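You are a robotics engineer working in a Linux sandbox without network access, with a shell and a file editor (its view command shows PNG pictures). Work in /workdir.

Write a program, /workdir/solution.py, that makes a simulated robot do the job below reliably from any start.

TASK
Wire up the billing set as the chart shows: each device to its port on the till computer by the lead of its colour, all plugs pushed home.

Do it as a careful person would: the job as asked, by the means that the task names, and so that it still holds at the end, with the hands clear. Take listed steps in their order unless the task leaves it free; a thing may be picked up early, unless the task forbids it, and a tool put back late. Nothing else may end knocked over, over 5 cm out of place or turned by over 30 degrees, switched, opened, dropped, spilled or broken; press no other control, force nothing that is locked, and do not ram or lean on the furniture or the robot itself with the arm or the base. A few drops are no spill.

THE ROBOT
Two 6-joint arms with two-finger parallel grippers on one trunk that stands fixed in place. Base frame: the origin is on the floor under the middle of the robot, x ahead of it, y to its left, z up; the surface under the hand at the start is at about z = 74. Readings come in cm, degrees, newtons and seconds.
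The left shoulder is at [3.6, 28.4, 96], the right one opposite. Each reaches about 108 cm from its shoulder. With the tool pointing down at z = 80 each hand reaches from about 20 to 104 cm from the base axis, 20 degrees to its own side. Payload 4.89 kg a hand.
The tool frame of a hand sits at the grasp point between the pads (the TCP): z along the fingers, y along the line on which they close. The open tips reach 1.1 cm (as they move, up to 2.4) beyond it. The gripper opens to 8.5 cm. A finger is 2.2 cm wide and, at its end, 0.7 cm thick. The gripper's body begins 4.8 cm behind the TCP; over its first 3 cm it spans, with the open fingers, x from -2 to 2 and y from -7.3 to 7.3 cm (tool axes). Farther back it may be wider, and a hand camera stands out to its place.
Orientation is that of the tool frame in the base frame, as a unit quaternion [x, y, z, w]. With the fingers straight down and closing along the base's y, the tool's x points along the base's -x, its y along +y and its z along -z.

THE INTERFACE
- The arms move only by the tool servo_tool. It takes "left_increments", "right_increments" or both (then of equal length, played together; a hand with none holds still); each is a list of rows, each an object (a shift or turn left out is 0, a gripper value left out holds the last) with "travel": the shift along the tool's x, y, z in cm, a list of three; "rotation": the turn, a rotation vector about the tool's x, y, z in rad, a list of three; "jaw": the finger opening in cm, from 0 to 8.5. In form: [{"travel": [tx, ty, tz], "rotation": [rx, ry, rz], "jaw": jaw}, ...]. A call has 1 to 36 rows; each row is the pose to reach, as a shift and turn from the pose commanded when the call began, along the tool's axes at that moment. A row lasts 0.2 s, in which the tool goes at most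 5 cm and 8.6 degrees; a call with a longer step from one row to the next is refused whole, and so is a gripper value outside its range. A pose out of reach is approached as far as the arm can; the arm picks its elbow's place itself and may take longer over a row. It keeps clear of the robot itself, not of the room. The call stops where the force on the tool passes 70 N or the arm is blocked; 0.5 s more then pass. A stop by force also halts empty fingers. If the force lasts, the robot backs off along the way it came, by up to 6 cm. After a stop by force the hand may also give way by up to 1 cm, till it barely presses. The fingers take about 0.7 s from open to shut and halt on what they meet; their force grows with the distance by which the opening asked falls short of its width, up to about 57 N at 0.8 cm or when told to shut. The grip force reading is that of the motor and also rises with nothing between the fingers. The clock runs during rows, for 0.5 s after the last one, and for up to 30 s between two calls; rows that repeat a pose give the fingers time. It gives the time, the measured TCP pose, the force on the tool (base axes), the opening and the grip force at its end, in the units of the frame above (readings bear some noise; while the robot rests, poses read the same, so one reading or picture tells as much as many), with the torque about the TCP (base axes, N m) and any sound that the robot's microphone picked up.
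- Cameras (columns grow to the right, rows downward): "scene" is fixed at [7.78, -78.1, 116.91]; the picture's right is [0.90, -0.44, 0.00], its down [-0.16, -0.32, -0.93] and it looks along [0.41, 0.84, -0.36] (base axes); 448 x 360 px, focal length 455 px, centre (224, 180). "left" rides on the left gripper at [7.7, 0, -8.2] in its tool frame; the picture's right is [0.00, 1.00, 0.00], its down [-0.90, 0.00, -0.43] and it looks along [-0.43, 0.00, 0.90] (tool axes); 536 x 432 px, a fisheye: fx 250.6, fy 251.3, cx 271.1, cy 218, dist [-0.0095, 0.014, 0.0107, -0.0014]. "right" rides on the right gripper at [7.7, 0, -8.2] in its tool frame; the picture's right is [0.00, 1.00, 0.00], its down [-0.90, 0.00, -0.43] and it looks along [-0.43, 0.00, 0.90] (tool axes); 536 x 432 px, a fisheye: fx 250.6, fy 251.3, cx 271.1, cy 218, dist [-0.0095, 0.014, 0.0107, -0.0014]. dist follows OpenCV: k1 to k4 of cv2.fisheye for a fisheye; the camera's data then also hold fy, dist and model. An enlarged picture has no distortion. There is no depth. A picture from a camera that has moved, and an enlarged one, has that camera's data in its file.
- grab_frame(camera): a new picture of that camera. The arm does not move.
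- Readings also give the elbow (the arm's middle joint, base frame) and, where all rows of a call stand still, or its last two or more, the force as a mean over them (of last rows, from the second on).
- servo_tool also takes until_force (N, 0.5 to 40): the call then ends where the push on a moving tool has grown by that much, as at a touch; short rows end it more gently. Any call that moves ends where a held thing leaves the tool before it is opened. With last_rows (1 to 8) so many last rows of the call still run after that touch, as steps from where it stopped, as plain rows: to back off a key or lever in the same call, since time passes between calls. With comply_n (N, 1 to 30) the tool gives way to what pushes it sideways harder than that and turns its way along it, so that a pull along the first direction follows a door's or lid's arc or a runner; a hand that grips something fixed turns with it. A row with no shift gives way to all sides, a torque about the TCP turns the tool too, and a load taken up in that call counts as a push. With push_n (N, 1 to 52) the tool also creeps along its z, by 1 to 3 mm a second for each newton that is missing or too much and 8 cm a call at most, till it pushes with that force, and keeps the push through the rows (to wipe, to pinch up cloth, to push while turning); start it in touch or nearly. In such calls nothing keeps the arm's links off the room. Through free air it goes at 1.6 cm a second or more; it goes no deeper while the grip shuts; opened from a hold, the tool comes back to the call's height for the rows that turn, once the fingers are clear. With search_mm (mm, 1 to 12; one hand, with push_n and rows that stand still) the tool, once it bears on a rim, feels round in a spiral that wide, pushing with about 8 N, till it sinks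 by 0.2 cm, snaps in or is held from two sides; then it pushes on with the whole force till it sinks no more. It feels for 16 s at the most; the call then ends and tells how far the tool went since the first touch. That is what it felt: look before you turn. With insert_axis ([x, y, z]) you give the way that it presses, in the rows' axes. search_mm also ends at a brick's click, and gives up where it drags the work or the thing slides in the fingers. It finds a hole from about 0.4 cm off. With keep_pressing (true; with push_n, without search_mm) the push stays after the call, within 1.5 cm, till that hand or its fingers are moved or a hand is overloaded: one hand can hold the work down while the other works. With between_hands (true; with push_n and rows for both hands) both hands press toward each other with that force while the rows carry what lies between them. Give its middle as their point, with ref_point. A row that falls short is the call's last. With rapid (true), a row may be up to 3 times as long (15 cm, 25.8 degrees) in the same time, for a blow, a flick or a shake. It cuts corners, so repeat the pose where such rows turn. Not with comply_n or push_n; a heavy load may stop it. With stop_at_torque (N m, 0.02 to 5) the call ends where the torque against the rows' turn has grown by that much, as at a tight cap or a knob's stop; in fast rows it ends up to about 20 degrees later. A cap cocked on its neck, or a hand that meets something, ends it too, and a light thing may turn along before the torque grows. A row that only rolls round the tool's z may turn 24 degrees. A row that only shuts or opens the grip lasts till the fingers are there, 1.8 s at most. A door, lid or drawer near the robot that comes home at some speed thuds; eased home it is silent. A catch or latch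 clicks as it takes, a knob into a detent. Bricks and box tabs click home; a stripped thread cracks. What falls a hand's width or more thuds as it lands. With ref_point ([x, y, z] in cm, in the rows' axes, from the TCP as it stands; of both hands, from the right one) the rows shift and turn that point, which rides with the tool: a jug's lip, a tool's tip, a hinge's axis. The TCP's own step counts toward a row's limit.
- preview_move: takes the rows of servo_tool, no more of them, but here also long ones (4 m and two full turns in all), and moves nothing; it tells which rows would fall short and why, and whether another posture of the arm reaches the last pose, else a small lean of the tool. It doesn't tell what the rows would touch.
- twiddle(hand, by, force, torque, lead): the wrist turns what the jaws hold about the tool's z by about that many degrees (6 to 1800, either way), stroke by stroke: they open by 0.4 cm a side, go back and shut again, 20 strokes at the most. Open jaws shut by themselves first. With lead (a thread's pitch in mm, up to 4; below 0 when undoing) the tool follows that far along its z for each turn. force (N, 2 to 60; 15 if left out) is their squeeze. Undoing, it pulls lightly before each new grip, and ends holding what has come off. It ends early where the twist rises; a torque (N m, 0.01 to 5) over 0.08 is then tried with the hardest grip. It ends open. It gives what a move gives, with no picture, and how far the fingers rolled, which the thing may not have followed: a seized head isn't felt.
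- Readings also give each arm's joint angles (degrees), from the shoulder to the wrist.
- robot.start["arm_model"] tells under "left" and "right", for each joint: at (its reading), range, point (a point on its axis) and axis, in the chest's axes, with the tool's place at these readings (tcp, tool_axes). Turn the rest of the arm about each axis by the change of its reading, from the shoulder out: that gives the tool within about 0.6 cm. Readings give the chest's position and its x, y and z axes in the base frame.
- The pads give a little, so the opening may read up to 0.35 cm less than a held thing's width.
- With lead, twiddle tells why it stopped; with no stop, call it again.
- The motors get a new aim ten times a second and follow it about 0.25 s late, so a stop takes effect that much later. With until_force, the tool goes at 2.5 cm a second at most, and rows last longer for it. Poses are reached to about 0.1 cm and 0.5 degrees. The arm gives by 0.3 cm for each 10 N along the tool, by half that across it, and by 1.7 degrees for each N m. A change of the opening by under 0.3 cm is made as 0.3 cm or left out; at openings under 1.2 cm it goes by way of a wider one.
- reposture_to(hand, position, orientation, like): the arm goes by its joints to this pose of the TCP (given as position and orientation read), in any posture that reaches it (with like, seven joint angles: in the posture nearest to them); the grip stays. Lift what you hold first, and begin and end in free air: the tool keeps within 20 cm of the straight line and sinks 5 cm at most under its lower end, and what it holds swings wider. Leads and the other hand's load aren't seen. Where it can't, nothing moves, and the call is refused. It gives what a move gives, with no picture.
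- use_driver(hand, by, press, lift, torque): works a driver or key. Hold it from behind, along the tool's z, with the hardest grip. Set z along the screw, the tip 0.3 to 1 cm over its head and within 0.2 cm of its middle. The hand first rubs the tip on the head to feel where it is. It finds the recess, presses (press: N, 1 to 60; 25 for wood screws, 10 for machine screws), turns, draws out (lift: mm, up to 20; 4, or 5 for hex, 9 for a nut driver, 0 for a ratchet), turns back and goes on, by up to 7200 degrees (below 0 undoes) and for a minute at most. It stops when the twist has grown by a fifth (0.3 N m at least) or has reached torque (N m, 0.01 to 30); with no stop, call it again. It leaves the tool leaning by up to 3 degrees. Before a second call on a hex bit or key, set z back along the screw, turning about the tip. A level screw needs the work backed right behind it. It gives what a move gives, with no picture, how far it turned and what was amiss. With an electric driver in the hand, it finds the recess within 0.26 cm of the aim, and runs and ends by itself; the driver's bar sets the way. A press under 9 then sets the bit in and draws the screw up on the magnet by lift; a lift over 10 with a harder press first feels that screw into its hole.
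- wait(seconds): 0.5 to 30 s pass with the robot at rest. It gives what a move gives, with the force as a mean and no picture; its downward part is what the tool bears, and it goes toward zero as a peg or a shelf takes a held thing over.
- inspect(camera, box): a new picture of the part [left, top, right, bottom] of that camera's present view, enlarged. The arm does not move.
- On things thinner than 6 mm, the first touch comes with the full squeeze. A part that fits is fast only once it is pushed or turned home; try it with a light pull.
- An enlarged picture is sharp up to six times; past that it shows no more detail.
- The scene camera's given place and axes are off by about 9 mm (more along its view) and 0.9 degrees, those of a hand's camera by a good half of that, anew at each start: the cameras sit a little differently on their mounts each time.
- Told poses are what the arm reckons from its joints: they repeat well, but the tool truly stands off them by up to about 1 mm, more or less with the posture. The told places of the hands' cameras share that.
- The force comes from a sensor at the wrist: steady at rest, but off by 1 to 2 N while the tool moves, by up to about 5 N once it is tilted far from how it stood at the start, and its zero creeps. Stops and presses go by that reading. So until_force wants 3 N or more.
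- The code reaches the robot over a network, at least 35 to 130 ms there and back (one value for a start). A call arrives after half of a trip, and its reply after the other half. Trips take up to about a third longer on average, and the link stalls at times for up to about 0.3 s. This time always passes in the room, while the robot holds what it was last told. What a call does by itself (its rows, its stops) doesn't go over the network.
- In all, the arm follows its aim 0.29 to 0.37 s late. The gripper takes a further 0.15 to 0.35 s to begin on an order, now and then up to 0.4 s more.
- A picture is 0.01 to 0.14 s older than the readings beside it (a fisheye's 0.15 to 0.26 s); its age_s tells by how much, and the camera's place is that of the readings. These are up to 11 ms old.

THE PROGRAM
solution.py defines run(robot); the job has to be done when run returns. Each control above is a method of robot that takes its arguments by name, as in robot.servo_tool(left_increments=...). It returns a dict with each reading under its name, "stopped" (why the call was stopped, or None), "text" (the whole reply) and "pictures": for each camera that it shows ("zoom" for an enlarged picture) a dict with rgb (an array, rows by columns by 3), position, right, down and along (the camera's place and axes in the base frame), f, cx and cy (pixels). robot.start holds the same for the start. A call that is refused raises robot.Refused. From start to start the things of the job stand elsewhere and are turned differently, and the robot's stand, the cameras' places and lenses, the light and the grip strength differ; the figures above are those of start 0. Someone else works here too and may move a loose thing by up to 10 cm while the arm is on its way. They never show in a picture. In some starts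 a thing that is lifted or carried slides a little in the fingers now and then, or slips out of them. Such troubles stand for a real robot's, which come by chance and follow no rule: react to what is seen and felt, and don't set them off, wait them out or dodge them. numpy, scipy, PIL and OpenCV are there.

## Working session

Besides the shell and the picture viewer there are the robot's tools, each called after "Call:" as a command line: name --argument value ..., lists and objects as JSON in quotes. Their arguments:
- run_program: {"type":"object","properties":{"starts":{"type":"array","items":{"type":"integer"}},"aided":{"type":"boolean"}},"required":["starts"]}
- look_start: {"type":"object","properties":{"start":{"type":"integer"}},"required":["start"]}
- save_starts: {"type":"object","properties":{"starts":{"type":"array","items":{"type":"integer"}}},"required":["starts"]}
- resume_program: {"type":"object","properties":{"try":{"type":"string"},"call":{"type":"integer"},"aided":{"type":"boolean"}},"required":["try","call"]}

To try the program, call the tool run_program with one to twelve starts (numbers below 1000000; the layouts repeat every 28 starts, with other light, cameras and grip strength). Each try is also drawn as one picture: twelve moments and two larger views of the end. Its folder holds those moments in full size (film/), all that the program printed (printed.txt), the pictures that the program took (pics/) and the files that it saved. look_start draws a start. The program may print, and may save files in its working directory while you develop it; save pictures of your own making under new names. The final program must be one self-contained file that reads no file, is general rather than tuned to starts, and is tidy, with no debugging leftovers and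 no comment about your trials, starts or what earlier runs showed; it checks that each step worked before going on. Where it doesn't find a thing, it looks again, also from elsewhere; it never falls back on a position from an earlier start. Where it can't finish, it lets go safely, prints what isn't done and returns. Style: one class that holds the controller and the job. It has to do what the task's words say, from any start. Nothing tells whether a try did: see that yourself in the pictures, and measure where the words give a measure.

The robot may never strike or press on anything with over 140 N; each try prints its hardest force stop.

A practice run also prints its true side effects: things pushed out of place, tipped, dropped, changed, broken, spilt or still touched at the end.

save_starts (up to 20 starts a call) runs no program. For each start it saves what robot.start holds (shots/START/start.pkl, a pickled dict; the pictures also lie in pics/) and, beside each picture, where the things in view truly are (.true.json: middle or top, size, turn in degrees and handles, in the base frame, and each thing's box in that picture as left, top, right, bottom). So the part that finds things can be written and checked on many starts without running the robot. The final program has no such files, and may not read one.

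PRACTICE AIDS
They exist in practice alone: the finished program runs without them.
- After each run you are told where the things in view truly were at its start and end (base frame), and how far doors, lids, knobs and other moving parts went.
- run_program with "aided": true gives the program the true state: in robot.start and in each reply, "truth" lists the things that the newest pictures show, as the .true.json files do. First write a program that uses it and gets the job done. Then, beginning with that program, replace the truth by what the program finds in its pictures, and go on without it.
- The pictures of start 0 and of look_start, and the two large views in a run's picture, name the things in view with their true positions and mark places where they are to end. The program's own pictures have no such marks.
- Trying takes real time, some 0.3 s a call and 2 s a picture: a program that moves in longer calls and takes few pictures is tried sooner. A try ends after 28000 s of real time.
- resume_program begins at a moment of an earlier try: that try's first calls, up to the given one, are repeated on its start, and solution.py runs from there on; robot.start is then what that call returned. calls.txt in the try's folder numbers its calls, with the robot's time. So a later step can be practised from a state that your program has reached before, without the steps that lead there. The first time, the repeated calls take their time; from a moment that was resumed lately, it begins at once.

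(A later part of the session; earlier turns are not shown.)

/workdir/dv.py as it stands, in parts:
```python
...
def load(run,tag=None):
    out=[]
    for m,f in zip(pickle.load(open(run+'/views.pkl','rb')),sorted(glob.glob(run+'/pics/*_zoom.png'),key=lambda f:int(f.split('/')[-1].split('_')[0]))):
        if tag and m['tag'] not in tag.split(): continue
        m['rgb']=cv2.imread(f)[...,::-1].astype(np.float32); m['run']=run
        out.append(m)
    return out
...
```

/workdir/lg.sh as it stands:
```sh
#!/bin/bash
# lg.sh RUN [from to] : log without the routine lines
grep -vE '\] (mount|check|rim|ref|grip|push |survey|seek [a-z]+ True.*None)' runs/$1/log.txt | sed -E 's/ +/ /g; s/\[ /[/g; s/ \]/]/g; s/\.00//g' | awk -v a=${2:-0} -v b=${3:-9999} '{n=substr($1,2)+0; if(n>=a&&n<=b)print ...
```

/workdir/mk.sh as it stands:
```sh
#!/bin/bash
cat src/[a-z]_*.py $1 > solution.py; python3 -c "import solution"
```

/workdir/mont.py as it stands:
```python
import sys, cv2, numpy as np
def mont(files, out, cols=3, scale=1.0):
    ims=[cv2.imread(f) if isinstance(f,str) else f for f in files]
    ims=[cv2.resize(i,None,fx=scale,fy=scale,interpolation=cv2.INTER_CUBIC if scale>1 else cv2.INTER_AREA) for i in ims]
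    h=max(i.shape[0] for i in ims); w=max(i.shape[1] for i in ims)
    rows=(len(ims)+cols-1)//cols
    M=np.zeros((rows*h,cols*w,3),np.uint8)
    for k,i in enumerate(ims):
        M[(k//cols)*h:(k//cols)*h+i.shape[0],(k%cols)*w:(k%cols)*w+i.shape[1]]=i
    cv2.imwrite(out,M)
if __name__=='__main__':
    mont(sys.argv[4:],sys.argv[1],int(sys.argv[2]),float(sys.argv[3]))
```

```bash
cd /workdir && cat src/b_table.py src/b_ugrip.py src/b_vhold.py src/z_dev.py
```

```text
def table_grid(low, high):
    """Points at the height of a lying plug, a cell apart, between two corners."""
    x, y = np.meshgrid(np.arange(low[0], high[0], CELL), np.arange(low[1], high[1], CELL), indexing="ij")
    return np.stack([x, y, np.full_like(x, LYING_Z)], axis=-1)


def bare_table(top):
    """What a picture of the table from above would show without the leads and devices."""
    bright, shade = top.sum(-1), chroma(top)
    usual = np.median(shade[bright >= np.median(bright)], axis=0)
    plain = (np.linalg.norm(shade - usual, axis=-1) < 0.25) & (bright > 0.25 * np.median(bright))
    plain = cv2.erode(plain.astype(np.float32), np.ones((3, 3), np.uint8))[..., None]
    spread = cv2.GaussianBlur(np.dstack([top * plain, plain]), (0, 0), 1 / CELL) + 1e-4
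    filled = np.where(plain, top, spread[..., :3] / spread[..., 3:])
    return cv2.medianBlur(filled.astype(np.uint8), 45).astype(np.float32), spread[..., 3] > 0.03


def lead_masks(view, grid):
    """For each colour, how strongly a lead of that colour shows at each grid point (1 is sure)."""
    soft = cv2.GaussianBlur(view["rgb"], (0, 0), view["f"] / 700)
    top = np.nan_to_num(sample(soft, project(view, grid)))
    seen = top.any(-1)
    top[~seen] = np.median(top[seen], axis=0) if seen.any() else 0
    ground, near_table = bare_table(top)
    red, green, blue = np.moveaxis(np.log((top + 8) / (ground + 8)), -1, 0)
    signs = {"red": [(red - green - 0.15) / 0.35, (red - blue - 0.1) / 0.35],
             "green": [(green - red - 0.12) / 0.3, (green - blue + 0.1) / 0.2],
             "blue": [(blue - red - 0.3) / 0.45, (blue - green - 0.15) / 0.3],
             "yellow": [(red - blue - 0.3) / 0.35, (green - blue - 0.25) / 0.35, (red - green + 0.2) / 0.08],
             "white": [(blue - 0.08) / 0.17, (blue - red - 0.03) / 0.09, (red + 0.12) / 0.12]}
    return {colour: np.maximum(np.min(tests, axis=0), 0) * (seen & near_table)
            for colour, tests in signs.items()}


def on_grid(mask, grid, points):
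    """A mask's values at points of the table; 0 off the grid."""
    return np.nan_to_num(sample(mask, ((points[..., :2] - grid[0, 0, :2]) / CELL)[..., ::-1]))


def patch_points(ahead, left):
    return np.array(list(itertools.product(ahead, left, [0.0])))


def plug_scores(mask, grid, places, colour, eye):
    """How well a plug with its cable behind it fits the mask at each of the places."""
    width, thickness, _ = PLUG[colour]
    ahead, left = (np.stack([np.cos(yaw), np.sin(yaw)], axis=-1)
                   for yaw in (np.radians(places[:, 2]), np.radians(places[:, 2] + 90)))
    slant = (places[:, :2] - eye[:2]) / (eye[2] - LYING_Z) * (thickness - 0.3)
    ahead = ahead * (BODY + abs((slant * ahead).sum(1, keepdims=True))) / 2
    left = left * (width + abs((slant * left).sum(1, keepdims=True))) / 2

    def cover(along, across):
        local = patch_points(along, across)
        points = places[:, None, :2] + local[:, :1] * ahead[:, None] + local[:, 1:2] * left[:, None]
        return on_grid(mask, grid, points).reshape(len(places), len(along), len(across))

    body = cover(np.linspace(-0.88, 0.88, 7), np.linspace(-0.78, 0.78, 4)).mean((1, 2))
    flanks = cover(np.linspace(-0.8, 0.8, 4), (-1.3, 1.3)).mean((1, 2))
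    ends = cover((-1.18, 1.18), (-0.8, 0.8)).mean((1, 2))
    cable = cover((-1.4, -1.8, -2.2), (-0.25, 0, 0.25)).max(2).mean(1)
    beyond = cover((1.6, 2.0), (-0.2, 0, 0.2)).mean((1, 2))
    return body - 0.5 * flanks - 0.4 * ends + 0.3 * (cable - beyond)


def find_plugs(mask, grid, colour, eyes):
    """The places of the plugs that a colour's mask shows, the best first."""
    mask = cv2.GaussianBlur(np.minimum(mask, 1), (0, 0), 0.8)
    bulk = cv2.GaussianBlur(mask, (0, 0), 0.55 / CELL)
    peaks = grid[(bulk > 0.42) & (bulk == cv2.dilate(bulk, np.ones((15, 15), np.uint8)))]
    found = []
    for peak in peaks[:25]:
        eye = min(eyes, key=lambda eye: np.linalg.norm(eye - peak))
        place = np.array([*peak[:2], 0.0])
        for shift, turns in ((0.9, np.arange(0, 360, 12)), (0.3, np.arange(-9, 10, 3)),
                             (0.1, np.arange(-3, 4))):
            shifts = np.linspace(-shift, shift, 7)
            places = place + np.array(list(itertools.product(shifts, shifts, turns)))
            scores = plug_scores(mask, grid, places, colour, eye)
            place = places[scores.argmax()]
        found.append((scores.max(), np.array([*place[:2], wrap(place[2])])))
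    plugs = []
    for score, place in sorted(found, key=lambda plug: -plug[0]):
        if score > 0.7 and all(np.linalg.norm(place[:2] - other[:2]) > 1.6 for other in plugs):
            plugs.append(place)
    return plugs


def trace_cable(masks, grid, colour, start, end=None):
    """The course of a lead between two points: along its colour, else under other leads.

    Without an end, the lead is followed as far as it shows.
    """
    any_lead = np.minimum(np.max(list(masks.values()), axis=0), 1)
    own = np.minimum(masks[colour], 2)[::2, ::2]
    cost = 1 / (0.02 + own + 0.15 * any_lead[::2, ::2])
    points = grid[::2, ::2].reshape(-1, 3)
    index = np.arange(cost.size).reshape(cost.shape)
    pairs = [(index[1:], index[:-1], 1), (index[:, 1:], index[:, :-1], 1),
             (index[1:, 1:], index[:-1, :-1], 1.41), (index[1:, :-1], index[:-1, 1:], 1.41)]
    a, b, length = (np.concatenate(part) for part in
                    zip(*[(a.ravel(), b.ravel(), np.full(a.size, length)) for a, b, length in pairs]))
    graph = coo_matrix((length * (cost.flat[a] + cost.flat[b]), (a, b)), shape=(cost.size,) * 2)

    def nearest(point):
        return np.linalg.norm(points[:, :2] - point[:2], axis=1).argmin()

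    effort, before = dijkstra(graph, directed=False, indices=nearest(start), return_predecessors=True)
    course = [(effort * (effort < 700) * (own.ravel() > 1)).argmax() if end is None else nearest(end)]
    while before[course[-1]] >= 0:
        course.append(before[course[-1]])
    return points[course[::-1]]


def bearing(vector):
    return np.degrees(np.arctan2(vector[1], vector[0]))


def guess_plug(masks, grid, colour, start):
    """The likely place of a plug that doesn't show: at the far end of its cable; else None."""
    course = trace_cable(masks, grid, colour, start)
    if len(course) < 40 or on_grid(masks[colour], grid, course).mean() < 0.6:
        return None
    return np.array([*course[-7, :2], bearing(course[-7] - course[-25])])


def covered_by(masks, grid, colour, course):
    """The other leads that lie on this one's course."""
    own = on_grid(masks[colour], grid, course)
    hidden = np.maximum(1 - own / (0.6 * np.median(own) + 1e-3), 0) * 2 * CELL
    others = [other for other in masks if other != colour]
    shown = np.array([on_grid(masks[other], grid, course) for other in others])
    return [other for k, other in enumerate(others)
            if hidden[(shown.argmax(0) == k) & (shown[k] > 0.6)].sum() > 0.2]


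def align_front(mask, grid, place, colour, eye):
    """A plug's place, set lengthwise by its upper front edge as an eye behind it sees that."""
    width, thickness, _ = PLUG[colour]
    ahead = np.arange(0.3, 2.2, 0.05)
    rays = located(place, TABLE_Z + thickness, patch_points(ahead, np.linspace(-0.35, 0.35, 5) * width)) - eye
    shown = on_grid(mask, grid, eye + rays * (LYING_Z - eye[2]) / rays[:, 2:]).reshape(len(ahead), -1)
    profile = np.minimum(shown / max(np.median(shown[:8]), 0.5), 1).mean(1)
    drop = profile[:-4] - profile[4:]
    return place + (ahead[drop.argmax() + 3] - BODY / 2) * heading(place[2])


def grasp_pose(place, height, tilt=TILT):
    """The tool's pose that takes what lies at a place, with the fingertips at this height."""
    axes = tool_axes(place[2], tilt)
    return located(place, TABLE_Z + height, [-0.2, 0, 0]) - FINGERTIP * axes[:, 2], axes


def gripped(place, width, side):
    """The place and width that the fingers close on.

    From a side (1 is its left, -1 its right), a plug is taken by its ends, next to its cable.
    """
    if not side:
        return place, width
    return np.array([*located(place, 0, [0.55, 1.25 * side, 0])[:2], wrap(place[2] - 90 * side)]), 4.3


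def raised(pose, height):
    return pose[0] + UP * height, pose[1]


def hand_axes(tool):
    """The axes (ahead, left, up) of a plug that was taken as it lay flat."""
    return tool @ tool_axes(0, TILT).T


def plugging_pose(socket, grip, gap):
    """The tool's pose that holds a plug's body this far in front of a socket.

    A grip is the plug's (ahead, left, up, pitch) from the TCP, in the hand's axes.
    """
    axes = tool_axes(socket[2], TILT - grip[3])
    return located(socket, SOCKET_Z, [-BODY / 2 - gap, 0, 0]) - hand_axes(axes) @ grip[:3], axes


def gripper_points(opening):
    """Points on the outside of the gripper and its camera, in tool axes."""
    rings = [(1.1, opening / 2 + 0.7, 0), (1.1, opening / 2 + 1.4, 3.0), (1.4, opening / 2 + 3.1, 3.8),
             (1.4, opening / 2 + 3.1, 5.8), (2.0, 6.5, 8.5), (3.8, 6.0, 10.2)]
    points = [(a * x, b * y, FINGERTIP - back) for x, y, back in rings
              for a in (-1, 0, 1) for b in (-1, 1)]
    return np.array(points + list(itertools.product((6, 10), (-3, 0, 3), (-6.5,))))


def clearance(points, blocks):
    """The least level distance from the points to any block that reaches up to them."""
    x, y, yaw, setback, depth, width, height = np.array([(*place, *block) for place, block in blocks]).reshape(-1, 7).T
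    local = (points[:, :1] - x + 1j * (points[:, 1:2] - y)) * np.exp(-1j * np.radians(yaw))
    outside = np.maximum(abs(local.real - setback - depth / 2) - depth / 2, abs(local.imag) - width / 2)
    return outside[points[:, 2:] < TABLE_Z + height + 0.3].min(initial=20)


def apart(holds, margin=0.0):
    """Whether both hands have room at these places {hand: place}."""
    between = (holds["left"] - holds["right"])[:2]
    return between[1] > 14 + margin and np.linalg.norm(between) > HANDS_APART + margin


def plug_block(colour, height=0.0):
    """A plug with its tip and the sleeve behind it, as a block about the plug's place."""
    width, thickness, tip = PLUG[colour]
    return -BODY / 2 - 0.8, BODY + 0.8 + tip, width, height + thickness


def finger_points(place, width):
    """Points of the table that the fingers cover as they close on something this wide."""
    across = np.outer((-1, 1), width / 2 + np.array([0.2, 0.9, 1.55])).ravel()
    return located(place, LYING_Z, patch_points((-1.4, -0.2, 1.0), across))


def area_under(mask, grid, place, ahead, half_width):
    """The area (cm2) that a mask covers in a box about a place."""
    local = np.stack(np.meshgrid(np.arange(*ahead, CELL), np.arange(-half_width, half_width, CELL), 0.0), -1)
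    return on_grid(mask, grid, located(place, 0, local[:, :, 0])).sum() * CELL ** 2


def crowding(others, grid, place, width):
    """The area of other leads where the fingers would close on a place."""
    return area_under(others, grid, place, (-1.4, 1.0), width / 2 + 1.3)


def overlaid(others, grid, place, width):
    """Whether another lead lies on a plug."""
    return area_under(others, grid, place, (-1.2, 1.2), width / 2 - 0.1) > 0.2


def other_leads(masks, colour):
    """Where a lead of any other colour shows."""
    return np.float32(np.max([mask for other, mask in masks.items() if other != colour], axis=0) > 0.8)


def loop_between(sockets):
    """About the course that a lead takes between two sockets."""
    middle, half = np.mean(sockets, axis=0), abs(sockets[0][1] - sockets[1][1]) / 2
    depth = 2 + 0.87 * np.sqrt(max(LEAD_SPAN ** 2 / 4 - half ** 2, 0))
    angles = np.linspace(0, np.pi, 60)
    across = np.sign(np.cos(angles)) * abs(np.cos(angles)) ** (2 / 3)
    return middle[:2] + np.stack([-depth * abs(np.sin(angles)) ** (2 / 3), (half + 1) * across], axis=-1)


def depth_in(loop, point):
    """How far inside a loop a point lies; below 0 outside of it."""
    return cv2.pointPolygonTest(loop[:, :2].astype(np.float32), point[:2].tolist(), True)


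def distance_to(course, points):
    """The least level distance from any of the points to a course."""
    return np.linalg.norm(course[:, None, :2] - points[:, :2], axis=-1).min()


def find_cable(mask, grid, place):
    """The place of the cable that runs by a place, in a list that is empty if there is none."""
    local = (grid[mask > 0.8] - located(place, LYING_Z, [0, 0, 0])) @ level_axes(place[2])
    local = local[(abs(local[:, 0]) < 1.5) & (abs(local[:, 1]) < 1.3)]
    if len(local) < 40:
        return []
    slope, left = np.polyfit(local[:, 0], local[:, 1], 1)
    return [beside(place, left) + (0, 0, bearing((1, slope)))]


def rim_points(colour, grow):
    """Points round a socket's rim, grown by so much, as (ahead, left, up)."""
    w, h = np.divide(RIM[colour], 2)
    if colour == "white":
        angles = np.linspace(0, 2 * np.pi, 24, endpoint=False)
        return (w + grow) * np.stack([0 * angles, np.cos(angles), np.sin(angles)], axis=-1)
    run = np.linspace(-0.8, 0.8, 6)
    half = np.array([(0, t * w, h + grow) for t in run] + [(0, w + grow, t * h) for t in run])
    return np.concatenate([half, -half])


def find_rim(view, place, colour, reach):
    """The score (up to 1) and place of the best thin, bright rim of a socket near a place."""
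    for blur, span, count in ((0.03, reach, int(reach / 0.03) | 1), (0.015, 0.08, 17)):
        light = np.log(softened(view, located(place, SOCKET_Z, [0, 0, 0]), blur).min(-1) + 10)
        steps = np.linspace(-span, span, count)
        shifts = patch_points(steps, steps)[:, None]
        inner, line, outer = (
            sample(light, project(view, located(place, SOCKET_Z, shifts + rim_points(colour, grow))))
            for grow in (-0.13, 0, 0.13))
        ridge = np.nan_to_num(line - np.maximum(inner, outer))
        scores = (np.tanh(ridge / 0.2) + 0.1 * np.tanh(ridge)).mean(1) / 1.1
        place = np.array([*located(place, 0, shifts[scores.argmax(), 0])[:2], place[2]])
    return scores.max(), place


def arc_lengths(course):
    """How far along a lead each point of its course lies."""
    arc = np.r_[0, np.cumsum(np.linalg.norm(np.diff(course, axis=0), axis=1))]
    return arc * min(1, (LEAD_SPAN + 1) / max(arc[-1], 1))


def drawn_along(end, start, target, length, give=np.inf):
    """Where a lead's end comes to lie when a point this far along the lead is drawn to a target.

    The end is pushed away if that point comes nearer to it by more than the stiff cable gives.
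    """
    if length < 1:
        return target
    least = np.linalg.norm((end - start)[:2]) - give
    for point in np.linspace(start[:2], target[:2], 6)[1:]:
        behind = end[:2] - point
        distance = max(np.linalg.norm(behind), 1e-6)
        if not least <= distance <= length:
            end = np.r_[point + behind * min(max(distance, least), length) / distance, bearing(behind)]
    return end


def plug_shade(rgb, colour):
    """How strongly each pixel shows a plug's colour, with shadows partly evened out."""
    return np.maximum(tint(rgb, colour), 0) / np.sqrt(rgb.max(-1) + 10)


def softened(view, point, blur):
    """The view's picture, blurred by so many cm at a point."""
    return cv2.GaussianBlur(view["rgb"], (0, 0), blur * view["f"] / np.linalg.norm(point - view["eye"]))


def held_points(view, grips, local):
    """Where points (m, 3) of a held plug are, for each of the grips (n, 4)."""
    position, tool = view["tool"]
    pitched = Rotation.from_euler("y", -grips[:, 3:], degrees=True).as_matrix()
    return position + (local @ pitched.transpose(0, 2, 1) + grips[:, None, :3]) @ hand_axes(tool).T


def edge_strips(colour):
    """Rows of points on either side of five edges of a plug.

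    These are its upper front edge in the middle and at the corners, its lower and upper rear
    edges, and the end of its metal tip.
    """
    a, w, t = BODY / 2, PLUG[colour][0] / 2, PLUG[colour][1] / 2
    tip, top = a + PLUG[colour][2], 0.05 if colour == "white" else RIM[colour][1] / 2 - 0.15
    middle = np.linspace(-0.7, 0.7, 6) * w
    corners = np.outer((-1, 1), np.linspace(w - 0.2, w - 0.1, 3)).ravel()
    flanks = np.outer((-1, 1), np.linspace(0.45, w - 0.1, 3)).ravel()
    metal = np.linspace(-1, 1, 6) * (RIM[colour][0] / 2 - 0.25)
    rows = [(a - 0.1, middle, t - 0.1), (a - 0.02, middle, t - 0.02),
            (a - 0.1, corners, t - 0.1), (a - 0.02, corners, t - 0.02),
            (0.08 - a, flanks, 0.08 - t), (0.03 - a, flanks, 0.03 - t),
            (0.15 - a, middle, t), (-a, middle, t - 0.15),
            (tip - 0.1, metal, top - 0.03), (tip, metal, top + 0.03)]
    return np.array([(ahead, left, up) for ahead, lefts, up in rows for left in lefts])


def fit_grip(views, grip, colour):
    """See how high and how steeply a plug sits in the fingers, beginning with how it sat before.

    Only edges that show in all of the views count, so that the background doesn't mislead.
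    """
    steps = np.array(list(itertools.product([0], [0], np.arange(-1.0, 0.8, 0.03), np.arange(-24, 43, 2))))
    signs = []
    for view in views:
        rgb = softened(view, view["tool"][0], 0.022)
        image = np.dstack([plug_shade(rgb, colour), np.log(rgb + 10).mean(-1), 4 * chroma(rgb)])
        values = sample(image, project(view, held_points(view, grip + steps, edge_strips(colour))))
        sides = values.reshape(len(steps), 5, 2, -1, 4).mean(3)
        change = np.nan_to_num(sides[:, :, 0] - sides[:, :, 1])
        change[grip[3] + steps[:, 3] <= -8, 4] = 0
        front = np.maximum(change[:, 0, 0], 0)
        edges = np.log1p(np.linalg.norm(change[:, :, 1:], axis=-1) / 0.2)
        signs.append(np.c_[front / (front.max() + 1e-6), edges])
    scores = np.min(signs, axis=0) @ (1.5, 0.5, 0.7, 1, 0.5, 0.3 if colour == "white" else 0.5)
    scores -= np.minimum(abs(steps), 20) @ (0, 0, 0.5, 0.04)
    return grip + steps[scores.argmax()]


def held_aside(view, grip, colour):
    """How far to the left of the middle between the fingers a held plug shows."""
    w, t = PLUG[colour][0] / 2, PLUG[colour][1] / 2
    image = plug_shade(softened(view, view["tool"][0], 0.022), colour)
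    grips = np.array([(grip[0], left, *grip[2:]) for left in np.linspace(-0.4, 0.4, 81)])
    points = patch_points(np.linspace(-1, 1, 6), (0.05 - w, w - 0.05, -0.05 - w, w + 0.05)) + (0, 0, t - 0.12)
    values = np.nan_to_num(sample(image, project(view, held_points(view, grips, points))))
    inside, outside = np.log(values + 0.15 * values.max() + 1e-3).reshape(-1, 6, 2, 2).mean((1, 3)).T
    return grips[(inside - outside).argmax(), 1]


def plug_outline(colour, grow):
    """Points by the front, side and rear edges of a plug that is seen from behind and above."""
    w, t = PLUG[colour][0] / 2 - 0.015, PLUG[colour][1] / 2 - 0.12
    a, corner = BODY / 2 - 0.12, 0.065 + grow / np.sqrt(2)
    left = np.array([(a + corner, w / 2 - 0.075, t + corner), (-a, w + grow, 0.025),
                     (-a - corner, w / 2 + 0.16, -t - corner)])
    return np.concatenate([left, left * (1, -1, 1)])


def plug_gap(view, socket, colour):
    """The score (up to 1) of the best plug in a socket, and how far its body stands off the face."""
    steps = np.array(list(itertools.product(np.arange(-0.2, PLUG[colour][2] + 0.2, 0.05),
                                            np.linspace(-0.2, 0.2, 5), np.linspace(-0.08, 0.08, 5),
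                                            np.linspace(-0.08, 0.08, 5))))
    gap, left, rise, skew = steps.T[:, :, None]

    def shown(local):
        back = BODY / 2 - local[:, 0]
        points = np.stack([-gap - back, local[:, 1] + left + skew * back, local[:, 2] + rise * back], axis=-1)
        return sample(image, project(view, located(socket, SOCKET_Z, points)))

    image = plug_shade(softened(view, located(socket, SOCKET_Z, [-BODY / 2, 0, 0]), 0.03), colour)
    level = np.percentile(np.nan_to_num(shown(np.zeros((1, 3)))), 70)
    image = np.minimum(image / max(level, 2), 1) ** 2
    scores = np.nan_to_num(shown(plug_outline(colour, -0.07)) - shown(plug_outline(colour, 0.07))).mean(1)
    scores -= abs(steps) @ (0, 0.1, 0.6, 0.3)
    return scores.max(), steps[scores.argmax(), 0]


import pickle, sys, time, traceback
np.set_printoptions(precision=2, suppress=True, linewidth=220)


class Tap:
    def __init__(s, robot):
        s.r, s.start, s.n, s.truth, s.Refused = robot, robot.start, 0, None, robot.Refused
    def __getattr__(s, name):
        def call(**kw):
            s.n += 1
            r = getattr(s.r, name)(**kw)
            if r.get('truth'): s.truth = r['truth']
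            return r
        return call


def fmt(w):
    if isinstance(w, (float, np.floating)): return f'{w:.2f}'
    if isinstance(w, (list, tuple)): return '(' + ' '.join(map(fmt, w)) + ')'
    if isinstance(w, dict): return '{' + ' '.join(f'{k}:{fmt(v)}' for k, v in w.items()) + '}'
    return str(w)


class Dev(Wiring):
    def __init__(s, robot):
        s.log = open('log.txt', 'w'); s.views = []
        super().__init__(Tap(robot))
    def note(s, *words):
        s.log.write(f"[{s.robot.n} {s.reading['clock']:.0f}s] " + ' '.join(map(fmt, words)) + '\n'); s.log.flush()
    def look(s, hand, target, half):
        v = super().look(hand, target, half)
        m = {k: x for k, x in v.items() if k != 'rgb'}
        L = sys._getframe(1).f_locals
        f = sys._getframe(1)
        while f.f_code.co_name.startswith('<') or f.f_code.co_name == 'look_down': f = f.f_back
        m.update(n=s.robot.n, tag=f.f_code.co_name, hand=hand, target=target, mount=s.mount[hand], truth=s.robot.truth,
                 places=dict(s.places), counter=s.counter, filled=dict(s.filled), missed=list(s.missed), grips=dict(s.grips), grip=s.grips.get(hand), end=L.get('end'), width=s.width(hand), shades=s.shades[hand], colour=L.get('colour'), shift=f.f_locals.get('shift'), setbacks=dict(s.setbacks))
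        s.views.append(m); pickle.dump(s.views, open('views.pkl', 'wb'))
        return v
    def read_table(s, views):
        super().read_table(views)
        s.note("survey", {c[0]: [np.round(p, 0).astype(int) for p in v] for c, v in s.plugs.items() if v})
    def move(s, goals, *a, **k):
        held = set(s.grips)
        ok = super().move(goals, *a, **k)
        f = sys._getframe(1)
        while f.f_code.co_name in ('convey', 'shut'): f = f.f_back
        if held - set(s.grips): s.note('LOST', held - set(s.grips), f.f_code.co_name)
        if not ok: s.note('SHORT', f.f_code.co_name, (s.reading['stopped'] or '')[11:75], {h: (g[0] - s.pose(h)[0], s.force(h)) for h, g in goals.items()})
        elif f.f_code.co_name not in ('push', 'draw_aside') and max(np.linalg.norm(s.force(h)) for h in HANDS) > 7: s.note('FORCE', f.f_code.co_name, [s.force(h) for h in HANDS])
        if 'heard' in s.reading and f.f_code.co_name != 'push': s.note('HEARD', f.f_code.co_name, s.reading['heard'])
        return ok


def run(robot):
    w = Dev(robot)
    try: w.run()
    except Exception: w.note('CRASH', traceback.format_exc())
    w.note('END', len(w.filled))
```

```bash
cd /workdir && ./mk.sh && cat ng.py && ls runs 2>/dev/null | tail -5; ls | head -80
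```

```text
exec(open('dv.py').read())
import re,glob
for r in sorted(sum((glob.glob('runs/'+p) for p in sys.argv[1:]),[])):
    V={v['n']:v for v in pickle.load(open(r+'/views.pkl','rb'))}
    L=open(r+'/log.txt').read().split('\n'); h=None
    for k,l in enumerate(L):
        if '] plan' in l: h=None
        m=re.search(r'\] haul.*\] (\d+) \[',l)
        if m: h=int(m[1])
        m=re.match(r'\[(\d+) \d+s\] ref (\w+) (\w+) \[(.*?)\]',l)
        if not m or not V[int(m[1])]['truth']: continue
        v=V[int(m[1])]; rise,pitch=map(float,m[4].split())
        t=min((t for t in v['truth'] if t['name']==m[3]+' plug'),key=lambda t:np.linalg.norm(np.array(t['centre'])-v['tool'][0]))
        dz=t['centre'][2]-74-PLUG[m[3]][1]/2
        if dz>1.2: continue
        nxt=next((x for x in L[k:] if re.search(rf'\] (SLID|grip) {m[2]} ',x)),None); later=''
        if nxt:
            w=V[int(nxt.split()[0][1:])]; u=min((t for t in w['truth'] if t['name']==m[3]+' plug'),key=lambda t:np.linalg.norm(np.array(t['centre'])-w['tool'][0]))
            later=f"-> dz {u['centre'][2]-76.2:.1f} tilt {u['tilt']} fit {nxt[nxt.rindex('[')+1:nxt.rindex(']')]}"
        if abs(t['tilt']-90)>2 or abs(dz)>.15 or (h or 0)>=21 or (nxt and abs(u['tilt']-90)>3): print(r[5:8],r[14:],m[1],m[3],'h',h,f'ref {rise} {pitch} | dz {dz:.2f} tilt {t["tilt"]}',later)
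027_start98
027_start99
028_start101
029_start101
030_start92
b1.py
b_haul.py
b_sl.py
ba.npy
ba2.npy
dbg.py
ds.py
dv.py
e1.py
e10.py
e11.py
e12.py
e13.py
e14.py
e15.py
e16.py
e17.py
e18.py
e2.py
e3.py
e4.py
e5.py
e6.py
e7.py
e8.py
e9.py
ed.py
f1.py
f2.py
gd.py
ge.py
ge2.py
grips.pkl
gv.py
gv2.py
gv3.py
he_0.npy
he_16.npy
hl.py
lab1.py
lay.py
layouts.pkl
lays.py
lg.sh
lib.py
meas.py
meas2.py
meas3.py
meas4.py
meas5.py
mk.sh
mont.py
mv.py
ng.py
pics
pl.py
res.py
runs
sh.py
shots
sim.py
sl.py
solution.py
sq.py
src
src_v1
src_v2
src_v3
src_v4
src_v4a
src_v5
src_v6
st1.py
start0
sv.py
t1.py
t10.py
t11.py
t12.py
t13.py
```

```bash
cd /workdir && python3 ng.py '024*' '027*' | cut -c1-130
```

```text
024 58 60 blue h 5 ref 0.5 -6.0 | dz 0.15 tilt 88 -> dz 0.2 tilt 88 fit 0.23 4.  
024 60 69 blue h 24 ref -0.07 0.0 | dz 0.05 tilt 90 -> dz 0.1 tilt 90 fit -0.04  0.  
024 60 525 green h None ref 0.2 -6.0 | dz 0.10 tilt 87 -> dz 0.1 tilt 87 fit  0.17 -2.  
024 60 669 green h None ref 0.2 -6.0 | dz 0.10 tilt 87 -> dz 0.1 tilt 87 fit  0.17 -2.  
024 61 258 yellow h 30 ref 0.05 -2.0 | dz 0.00 tilt 90 -> dz 0.0 tilt 90 fit 0.02 0.  
024 62 95 blue h None ref 0.17 -4.0 | dz 0.05 tilt 90 -> dz -1.4 tilt 80 fit  0.08 -2.  
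024 62 257 yellow h 5 ref 0.29 0.0 | dz 0.10 tilt 94 -> dz 0.2 tilt 94 fit 0.08 4.  
024 64 96 blue h None ref 0.23 -4.0 | dz 0.05 tilt 90 -> dz -0.1 tilt 95 fit -0.13  4.  
024 64 112 blue h 30 ref 0.71 -6.0 | dz 0.35 tilt 87 -> dz 0.3 tilt 87 fit  0.59 -2.  
024 64 177 green h 21 ref 0.23 -2.0 | dz -0.00 tilt 90 -> dz -0.1 tilt 90 fit -0.01  0.  
024 66 112 green h 24 ref 0.05 -2.0 | dz -0.00 tilt 90 -> dz -0.2 tilt 95 fit -0.13  4.  
024 69 170 green h 24 ref 0.41 -6.0 | dz -0.00 tilt 89 -> dz 0.0 tilt 93 fit 0.29 0.  
024 70 197 yellow h 21 ref 0.29 -4.0 | dz 0.00 tilt 90 -> dz 0.0 tilt 90 fit -0.04  0.  
024 70 295 blue h None ref 0.14 -2.0 | dz 0.05 tilt 90 -> dz -0.3 tilt 101 fit -0.13  8.  
027 101 356 green h 21 ref -0.79 38.0 | dz 0.40 tilt 75 -> dz 0.3 tilt 75 fit 0.68 0.  
027 101 437 green h None ref 0.02 -6.0 | dz 0.10 tilt 85 -> dz 0.2 tilt 84 fit  0.08 -6.  
027 102 181 white h 27 ref 0.2 -2.0 | dz 0.05 tilt 90 -> dz 0.0 tilt 92 fit 0.11 0.  
027 102 280 red h None ref 0.11 -2.0 | dz 0.05 tilt 90 -> dz -0.1 tilt 94 fit -0.07  4.  
027 103 64 blue h 21 ref 0.02 -2.0 | dz 0.05 tilt 90 -> dz 0.1 tilt 90 fit -0.04  0.  
027 103 196 white h 24 ref 0.05 0.0 | dz 0.05 tilt 90 -> dz 0.0 tilt 90 fit -0.1  2. 
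027 107 277 red h None ref 0.2 -2.0 | dz 0.05 tilt 90 -> dz -0.1 tilt 98 fit 0.02 4.  
027 86 49 blue h 21 ref 0.2 -6.0 | dz 0.15 tilt 84 -> dz 0.1 tilt 84 fit  0.05 -2.  
027 86 186 white h 24 ref 0.08 0.0 | dz 0.05 tilt 90 -> dz 0.0 tilt 90 fit  0.08 -2.  
027 88 70 blue h 21 ref 0.17 -2.0 | dz 0.05 tilt 90 -> dz 0.0 tilt 90 fit 0.11 0.  
027 88 161 yellow h 21 ref 0.26 -4.0 | dz 0.00 tilt 90 -> dz 0.0 tilt 94 fit 0.08 4.  
027 90 49 green h 21 ref 0.11 -2.0 | dz -0.00 tilt 90 -> dz 0.0 tilt 90 fit 0.08 0.  
027 90 112 blue h 30 ref 0.77 18.0 | dz 0.45 tilt 89 -> dz 0.5 tilt 89 fit  0.62 14.  
027 92 116 blue h 21 ref 0.38 -12.0 | dz 0.45 tilt 79 -> dz 0.4 tilt 79 fit  0.29 -8.  
027 95 49 green h 21 ref 0.05 -2.0 | dz -0.00 tilt 90 -> dz 0.0 tilt 90 fit  0.08 -2.  
027 95 122 blue h None ref 0.17 -6.0 | dz 0.05 tilt 86 -> dz 0.0 tilt 86 fit  0.11 -2.  
027 97 121 green h 21 ref -0.07 0.0 | dz -0.00 tilt 90 -> dz 0.0 tilt 90 fit  0.05 -2.  
027 98 193 blue h 30 ref -0.01 -2.0 | dz 0.05 tilt 90 -> dz 0.0 tilt 90 fit -0.01 -2.  
027 99 49 blue h 21 ref 0.14 -2.0 | dz 0.05 tilt 90 -> dz 0.0 tilt 90 fit 0.02 0.  
027 99 165 white h 21 ref 0.14 -2.0 | dz 0.05 tilt 90 -> dz 0.1 tilt 90 fit -0.01  0.  
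```

```bash
cd /workdir && grep -h -E "PUSH FAILED|SEARCH" runs/02[347]*/log.txt | cut -c1-220 | head -40; grep -h -c "\] push\|PUSH FAILED" runs/02[347]*/log.txt | paste -sd+ | bc
```

```text
[338 516s] push yellow till -1.4:1 -1.1:7 -0.9:10 -0.8:13 -0.7:20 -0.7:25 -0.6:30 -0.5:36 -0.4:39 SEARCH [0.68 0.09 0.11] snap stopped in row 2 (left hand): it sank and bears again, or is held from two sides; the command
[125 180s] PUSH FAILED green till -0.9:1 -0.7:7 -0.6:9 -0.5:14 -0.5:23 -0.5:29 -0.4:37 -0.4:43 SEARCH [-0.13  0.15  0.24] None None
[311 454s] PUSH FAILED red device -1.0:-0 -0.6:2 -0.2:3 0.4:3 0.8:2 1.2:0 1.5:3 1.8:8 1.9:17 2.0:19 2.1:24 2.1:30 2.2:36 2.3:39 SEARCH [ 2.4  -0.86  0.76] None None
[270 400s] PUSH FAILED yellow device -1.4:1 -1.1:4 -0.9:15 -0.9:21 -0.9:26 -0.8:31 -0.7:35 -0.6:39 -0.5:42 SEARCH [-0.43 -0.45  0.66] None None
[326 486s] PUSH FAILED yellow device -1.4:0 -0.9:1 -0.6:3 -0.6:18 -0.6:25 -0.5:29 -0.4:35 -0.3:39 SEARCH [-0.32 -0.25  1.01] None None
[345 522s] PUSH FAILED yellow device -1.3:0 -0.9:0 -0.5:6 -0.5:14 -0.5:22 -0.5:27 -0.4:30 -0.2:31 -0.1:34 0.1:36 0.3:38 0.6:36 0.6:42 SEARCH [ 0.68 -0.48  0.72] None None
[87 139s] push blue device -1.1:5 -0.9:11 -0.6:10 -0.4:11 -0.4:20 -0.4:27 -0.4:33 -0.4:39 SEARCH [0.85 0.06 0.41] snap stopped in row 2 (left hand): it sank and bears again, or is held from two sides; the commanded pose 
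[378 575s] push green till -1.0:3 -0.9:10 -0.8:18 -0.8:25 -0.8:31 -0.8:37 -0.5:37 -0.5:43 SEARCH [0.51 0.17 0.1 ] snap stopped in row 2 (left hand): it sank and bears again, or is held from two sides; the commanded pose 
[95 182s] PUSH FAILED blue till -1.1:5 -0.9:11 -0.8:15 -0.8:23 -0.8:27 -0.8:34 -0.7:38 -0.7:47 SEARCH [ 0.09 -0.35  0.76] None stopped in row 2 (right hand): it sank and bears again, or is held from two sides; the comman
[145 231s] push blue till -1.3:12 -1.3:16 -1.3:21 -1.2:29 -1.2:38 -1.2:44 SEARCH [0.28 0.   0.37] snap stopped in row 2 (right hand): it sank and bears again, or is held from two sides; the commanded pose is now the meas
[206 332s] push green till -1.1:4 -1.0:14 -1.0:22 -0.9:28 -0.9:35 -0.6:34 -0.4:36 -0.4:41 SEARCH [0.53 0.64 0.26] snap stopped in row 2 (left hand): it sank and bears again, or is held from two sides; the commanded pose 
[407 616s] push blue till -1.0:2 -0.8:8 -0.7:14 -0.7:22 -0.7:28 -0.6:30 -0.5:35 -0.4:41 SEARCH [ 0.51 -0.09  0.27] snap stopped in row 2 (right hand): it sank and bears again, or is held from two sides; the commanded pos
[393 616s] PUSH FAILED green till -1.0:-0 -0.5:-1 -0.0:-0 0.4:-0 0.5:8 0.6:16 0.6:20 0.6:29 0.6:34 0.6:43 SEARCH [ 0.65 -0.25  1.27] None None
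[411 654s] PUSH FAILED green till -0.9:0 -0.5:-0 0.0:0 0.4:-0 0.6:9 0.6:15 0.6:23 0.6:29 0.6:37 0.7:43 SEARCH [0.68 0.46 0.19] None None
[456 727s] PUSH FAILED green till -1.0:-1 -0.6:6 -0.6:10 -0.5:15 -0.4:21 -0.3:26 -0.2:28 -0.1:36 -0.1:42 SEARCH [0.44 0.1  0.08] None stopped in row 2 (left hand): it sank and bears again, or is held from two sides; the 
[502 794s] PUSH FAILED green till -0.2:10 0.1:10 0.3:10 0.6:10 0.9:10 1.1:11 1.4:10 1.6:10 1.8:9 2.1:9 2.3:10 2.5:11 2.8:10 3.2:9 3.4:9 3.4:16 3.4:22 3.4:27 3.5:35 3.5:40 SEARCH [ 3.84 -0.08  0.26] None stopped in row 2 
[552 875s] PUSH FAILED yellow till -1.3:-0 -1.0:3 -0.6:6 -0.6:15 -0.6:21 -0.6:26 -0.6:35 -0.6:42 SEARCH [-0.44  0.93  0.22] None None
[610 963s] PUSH FAILED yellow till -0.6:9 -0.3:8 0.0:8 0.2:9 0.4:8 0.7:9 1.0:9 1.3:7 1.5:10 1.7:11 1.9:11 2.2:10 2.4:11 2.6:12 2.8:11 3.0:13 3.1:19 3.1:26 3.1:32 3.2:40 SEARCH [ 3.56 -0.07  0.16] None stopped in row 2 (r
[147 244s] PUSH FAILED blue till -1.5:14 -1.5:19 -1.5:28 -1.5:33 -1.4:41 SEARCH [-1.42  0.54  0.35] None None
[152 229s] PUSH FAILED blue till -0.9:-0 -0.6:4 -0.5:12 -0.3:17 -0.3:23 -0.3:29 -0.3:35 -0.1:38 -0.1:44 SEARCH [0.3  0.05 0.22] None stopped in row 2 (right hand): it sank and bears again, or is held from two sides; the 
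[175 263s] push blue till -1.1:1 -0.8:7 -0.6:8 -0.4:9 -0.1:9 0.1:7 0.3:8 0.6:10 0.8:11 0.9:16 1.0:21 1.0:26 1.2:28 1.2:34 1.2:42 SEARCH [ 1.47  0.15 -0.03] snap stopped in row 2 (right hand): it sank and bears again, or bash: bc: command not found
```

```bash
cd /workdir && cat > rf.py <<'E'
exec(open('dv.py').read())
import re,glob,collections
T=collections.Counter(); G=collections.defaultdict(list)
for r in sorted(sum((glob.glob('runs/'+p) for p in sys.argv[1:]),[])):
    for l in open(r+'/log.txt'):
        m=re.match(r'\[(\d+) \d+s\] ref (\w+) (\w+) \[(.*?)\]',l)
        if m:
            rise,pitch=map(float,m[4].split()); T[(round(rise/.1),int(pitch))]+=1
        if re.search(r'\] (check|CHECK)',l):
            w=l.split(); G[w[3]].append(float(w[-1]))
ps=sorted({p for _,p in T}); print('    ',*[f'{p:4d}' for p in ps])
for r in sorted({r for r,_ in T}): print(f'{r/10:4.1f}',*[f'{T[r,p] or "":>4}' for p in ps])
for c,g in G.items(): print(c,len(g),sorted(collections.Counter(np.round(g,2).tolist()).items()))
E
python3 rf.py '023*' '024*' '027*'
```

```text
      -15  -12   -7   -6   -4   -3   -2   -1    0    1    2    3    4    8   12   18   21   38
-0.8                                                                                         1
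-0.6                                                                          1               
-0.2                                  1         4    1    3    1    1    1                    
-0.1                                  2    2   16    5    2    1    2                         
 0.0    1              1         4   37   21   53    5    3                                   
 0.1                        4   11   60   20   15                                       1     
 0.2                   4   26    7   29    1    1                                             
 0.3              1    1   19         1         1                                             
 0.4         2    1    1                                                                      
 0.5                   1    1                                                                 
 0.7                   1                                                                      
 0.8                                                                               1          
blue 66 [(-0.05, 2), (-0.0, 17), (0.05, 29), (0.1, 11), (0.15, 7)]
red 70 [(-0.05, 1), (-0.0, 36), (0.05, 20), (0.1, 7), (0.15, 3), (0.3, 2), (0.35, 1)]
white 66 [(-0.0, 25), (0.05, 20), (0.1, 11), (0.15, 8), (0.2, 2)]
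green 69 [(-0.0, 43), (0.05, 20), (0.1, 1), (0.15, 2), (0.3, 2), (0.35, 1)]
yellow 69 [(-0.0, 46), (0.05, 11), (0.1, 3), (0.15, 4), (0.4, 1), (0.7, 3), (1.35, 1)]
```

```bash
cd /workdir && W=200 ./lg.sh 027_start101 430 640 | grep -v "\] check" | head -60; W=200 ./lg.sh 027_start92 140 180; cat b1.py
```

```text
[437 687s] lift green () 0
[456 727s] SHORT push row 2 (left hand): it sank and bears again, or is held from two {left:([-0.57 -0.07 0.03] [-3.7 1.8 4.6])}
[456 727s] PUSH FAILED green till -1.0:-1 -0.6:6 -0.6:10 -0.5:15 -0.4:21 -0.3:26 -0.2:28 -0.1:36 -0.1:42 SEARCH [0.44 0.1 0.08] None stopped in row 2 (left hand): it sank and bears again, or is held f
[457 728s] FORCE back_off ([9. 2.7 -1.4] [-0.1 0.2 0.4])
[458 730s] FORCE sight ([5.3 2. -6.3] [0. 0.4 0.4])
[459 730s] RIM green till 0.22 white [-0.26 0.52]
[460 732s] FORCE sight ([4.6 0.5 -8.4] [-0.2 0.5 0.5])
[461 732s] RIM green till 0.26 white [-0.68 0.74]
[466 740s] seek till True 2.97 [52.96 10.26 -5.49] 0.05 [56.51 10.27 -0.02]
[474 748s] CHECK green till [0.04 -0.04 0.] 0.68 0.01 0.47 0.57 0.35
[478 759s] take seated green till 0.30 1.98
[502 794s] SHORT push row 2 (right hand): it sank and bears again, or is held from two {right:([-0.32 0.21 -0.24] [-3.5 1. -0.4])}
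[502 794s] PUSH FAILED green till -0.2:10 0.1:10 0.3:10 0.6:10 0.9:10 1.1:11 1.4:10 1.6:10 1.8:9 2.1:9 2.3:10 2.5:11 2.8:10 3.2:9 3.4:9 3.4:16 3.4:22 3.4:27 3.5:35 3.5:40 SEARCH [3.84 -0.08 0.26] None
[508 800s] order y {b:rw w:bg g:bw}
[508 800s] plan yellow 0 (left right)
[518 811s] lift yellow () 0
[552 875s] PUSH FAILED yellow till -1.3:-0 -1.0:3 -0.6:6 -0.6:15 -0.6:21 -0.6:26 -0.6:35 -0.6:42 SEARCH [-0.44 0.93 0.22] None None
[553 877s] SHORT back_off {left:([-0.44 -0.1 0.] [2.6 3.3 -8.3])}
[554 878s] FORCE sight ([1.6 3.7 -8.] [-0.3 0.8 0.8])
[555 878s] RIM yellow till 0.34 white [0.47 0.32]
[556 881s] FORCE sight ([3.3 3. -8.2] [-0.1 0.8 0.7])
[557 881s] RIM yellow till 0.56 white [-1. 0.55]
[562 888s] seek till True 3.46 [53.82 10.12 -7.08] 0.06 [57.15 9.85 -5.49]
[578 904s] CHECK yellow till [0.21 0.11 0.] 0.76 0.02 0.61 0.78 0.70
[580 906s] CHECK yellow till [-0.04 0.01 0.] 0.77 0.01 0.51 0.61 0.70
[582 908s] CHECK yellow till [0.04 -0.04 0.] 0.77 0.01 0.59 0.54 0.70
[586 920s] take seated yellow till 0.70 1.60
[610 963s] SHORT push row 2 (right hand): it sank and bears again, or is held from two {right:([-0.4 0.1 -0.09] [-4.3 -0.9 3.1])}
[610 963s] PUSH FAILED yellow till -0.6:9 -0.3:8 0.0:8 0.2:9 0.4:8 0.7:9 1.0:9 1.3:7 1.5:10 1.7:11 1.9:11 2.2:10 2.4:11 2.6:12 2.8:11 3.0:13 3.1:19 3.1:26 3.1:32 3.2:40 SEARCH [3.56 -0.07 0.16] None s
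[622 975s] order N {b:rw w:bgy g:bwy}
[624 978s] seek till True 4.04 [56.42 9.85 -0.78] 0.10 [57.36 9.79 -7.08]
[640 994s] CHECK yellow till [0.24 0.06 0.] 0.89 0.02 0.44 0.85 0.40
[152 229s] SHORT push row 2 (right hand): it sank and bears again, or is held from two {right:([-0.4 -0.01 -0.21] [-1.5 0.8 2.2])}
[152 229s] PUSH FAILED blue till -0.9:-0 -0.6:4 -0.5:12 -0.3:17 -0.3:23 -0.3:29 -0.3:35 -0.1:38 -0.1:44 SEARCH [0.3 0.05 0.22] None stopped in row 2 (right hand): it sank and bears again, or is held f
[153 231s] SHORT back_off {right:([-0.44 0.14 0.08] [7.4 -3.1 -1.4])}
[155 232s] RIM blue till 0.25 blue [-0.71 0.64]
[157 234s] RIM blue till 0.34 blue [-1.15 -0.11]
[157 234s] SLID right blue [0.2 0.] -0.02
[175 263s] SHORT push row 2 (right hand): it sank and bears again, or is held from two {right:([-0.22 -0.02 -0.01] [-2.2 -0.6 -0.2])}
def run(robot):
    w = resumed(robot)
    hand = max(HANDS, key=lambda h: w.pose(h)[0][0] - 10 * (w.pose(h)[0][2] > 82))
    p0, axes = w.pose(hand); ahead = hand_axes(axes)[:, 0] * (1, 1, 0); ahead /= np.linalg.norm(ahead)
    left = np.cross(UP, ahead); tip = (ahead * 2.3 - UP * 2.2) @ axes
    def show(t):
        print(t, (w.pose(hand)[0] - p0) @ np.c_[ahead, left, UP], w.force(hand), w.reading.get('heard'), w.reading['stopped'], w.reading[hand + '_wrist_torque'], w.width(hand))
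    show('start')
    for name, axis in (('pitch', left), ('yaw', UP)):
        rows = [{"rotation": (np.radians(a) * axis @ axes).tolist()} for a in [0, 0, 0, 0, 0, 0, 2, 4, 6, 6, 4, 2, 0, -2, -4, -6, -6, -4, -2, 0, 0]]
        w.reading = w.robot.servo_tool(**{hand + '_increments': rows}, push_n=40, insert_axis=(ahead @ axes).tolist(), ref_point=tip.tolist())
        show(name)
        if w.heard_snap(): break
    w.aim[hand] = w.pose(hand)
    w.release({hand: 3})
```

```bash
cd /workdir && cat res.py && cat > q1.py <<'E'
exec(open('dv.py').read())
r='runs/027_start101'
V=pickle.load(open(r+'/views.pkl','rb'))
for v in V:
    if v['n'] in (444,446,459,474,506,507,555,578,640,642,644) and v['truth']:
        print(v['n'],v['tag'],[(t['name'],t['centre'],t.get('turn'),t.get('tilt')) for t in v['truth'] if ('till' in t['name'] and 'port' not in t['name'] or 'plug' in t['name']) and t['centre'][0]>48 and abs(t['centre'][1]-10)<10])
print([t for t in V[-1]['truth']][:3])
E
python3 q1.py | cut -c1-700
```

```text
"""res.py RUN CALL BODY.py : build solution.py that resumes RUN at CALL with the state of the first view after it"""
import sys,pickle,base64,subprocess
run,call,body=sys.argv[1],int(sys.argv[2]),sys.argv[3]
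V=pickle.load(open(f'runs/{run}/views.pkl','rb'))
v=next(v for v in V if v['n']>call)
st=dict(places=v['places'],counter=v['counter'],filled=v['filled'],setbacks=v['setbacks'],
  mount={h:[w for w in V if w['hand']==h][-1]['mount'] for h in('left','right')},
  shades={h:[w for w in V if w['hand']==h][-1]['shades'] for h in('left','right')},
  grips=v['grips'])
if 'state' in v: st.update(v['state'])
def plain(x):
    import numpy as np
    if isinstance(x,np.ndarray): return f'np.array({x.tolist()})'
    if isinstance(x,dict): return '{'+','.join(f'{k!r}:{plain(y)}' for k,y in x.items())+'}'
    if isinstance(x,np.floating): return repr(float(x))
    return repr(x)
open('/tmp/extra.py','w').write(f'''
STATE={plain(st)}
def resumed(robot):
    start=dict(robot.start); start['pictures']={{h:robot.grab_frame(camera=h)['pictures'][h] for h in HANDS}}
    class R:
        def __getattr__(s,n): return getattr(robot,n)
    r=R(); r.start=start
    w=Dev(r); w.__dict__.update(STATE); return w
'''+open(body).read())
subprocess.run(['./mk.sh','/tmp/extra.py'])
444 sight [('blue plug', [55.1, 14.2, 76.2], None, 89), ('red plug', [55.1, 18.2, 76.2], None, 91), ('green plug', [52.8, 6.3, 76.4], None, 84), ('white plug', [55.1, 10.3, 76.2], None, 90), ('till computer', [62.7, 10.2, 76.7], None, 0)]
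459 sight [('blue plug', [53.4, 14.3, 76.2], None, 88), ('red plug', [53.6, 18.3, 76.2], None, 91), ('green plug', [52.7, 6.2, 76.1], None, 95), ('white plug', [53.2, 10.3, 76.2], None, 90), ('till computer', [60.8, 9.9, 76.7], None, 0)]
474 check [('blue plug', [52.0, 14.4, 76.3], None, 88), ('red plug', [52.3, 18.4, 76.2], None, 91), ('green plug', [51.0, 6.3, 76.1], None, 94), ('white plug', [51.7, 10.4, 76.2], None, 90), ('till computer', [59.3, 9.8, 76.7], None, 0)]
507 survey [('blue plug', [54.7, 13.9, 76.3], None, 88), ('red plug', [54.6, 17.8, 76.2], None, 91), ('green plug', [54.7, 6.0, 76.3], None, 87), ('white plug', [54.8, 9.9, 76.2], None, 91)]
555 sight [('blue plug', [53.7, 14.1, 76.3], None, 88), ('red plug', [53.9, 18.1, 76.2], None, 91), ('green plug', [53.1, 6.3, 76.3], None, 88), ('yellow plug', [52.6, 2.2, 76.2], None, 91), ('white plug', [53.5, 10.1, 76.2], None, 91), ('till computer', [61.1, 9.7, 76.8], None, 0)]
578 check [('blue plug', [52.9, 14.3, 76.3], None, 88), ('red plug', [53.4, 18.3, 76.2], None, 91), ('green plug', [51.9, 6.5, 76.3], None, 88), ('yellow plug', [51.1, 2.5, 76.2], None, 91), ('white plug', [52.5, 10.4, 76.2], None, 91), ('till computer', [60.1, 9.5, 76.7], None, 0)]
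640 check [('blue plug', [55.1, 13.9, 76.3], None, 88), ('red plug', [55.1, 17.8, 76.2], None, 91), ('green plug', [54.9, 6.0, 76.2], None, 89), ('yellow plug', [54.9, 1.9, 76.2], None, 90), ('white plug', [55.1, 9.9, 76.2], None, 91)]
642 check [('blue plug', [55.1, 13.9, 76.3], None, 88), ('red plug', [55.1, 17.8, 76.2], None, 91), ('green plug', [54.9, 6.0, 76.2], None, 89), ('yellow plug', [54.9, 1.9, 76.2], None, 90), ('white plug', [55.1, 9.9, 76.2], None, 91)]
644 check [('blue plug', [55.1, 13.9, 76.3], None, 88), ('red plug', [55.1, 17.8, 76.2], None, 91), ('green plug', [54.9, 6.0, 76.2], None, 89), ('yellow plug', [54.9, 1.9, 76.2], None, 90), ('white plug', [55.1, 9.9, 76.2], None, 91)]
[{'name': 'blue lead', 'centre': [49.0, 21.9, 75.1], 'corners': [[50.8, 38.0, 76.0], [48.3, 9.3, 74.9], [49.1, 9.4, 76.0], [52.6, 38.3, 76.2]], 'top_z': 76.5}, {'name': 'blue plug', 'centre': [54.7, 38.3, 76.2], 'size': [1.7, 1.1, 4.6], 'yaw': -90.0, 'tilt': 91, 'foot_top_z': [75.6, 76.8]}, {'name': 'blue plug', 'centre': [55.1, 13.9, 76.3], 'size': [1.7, 1.1, 4.6], 'yaw': -90.0, 'tilt': 88, 'foot_top_z': [75.6, 76.9]}]
```

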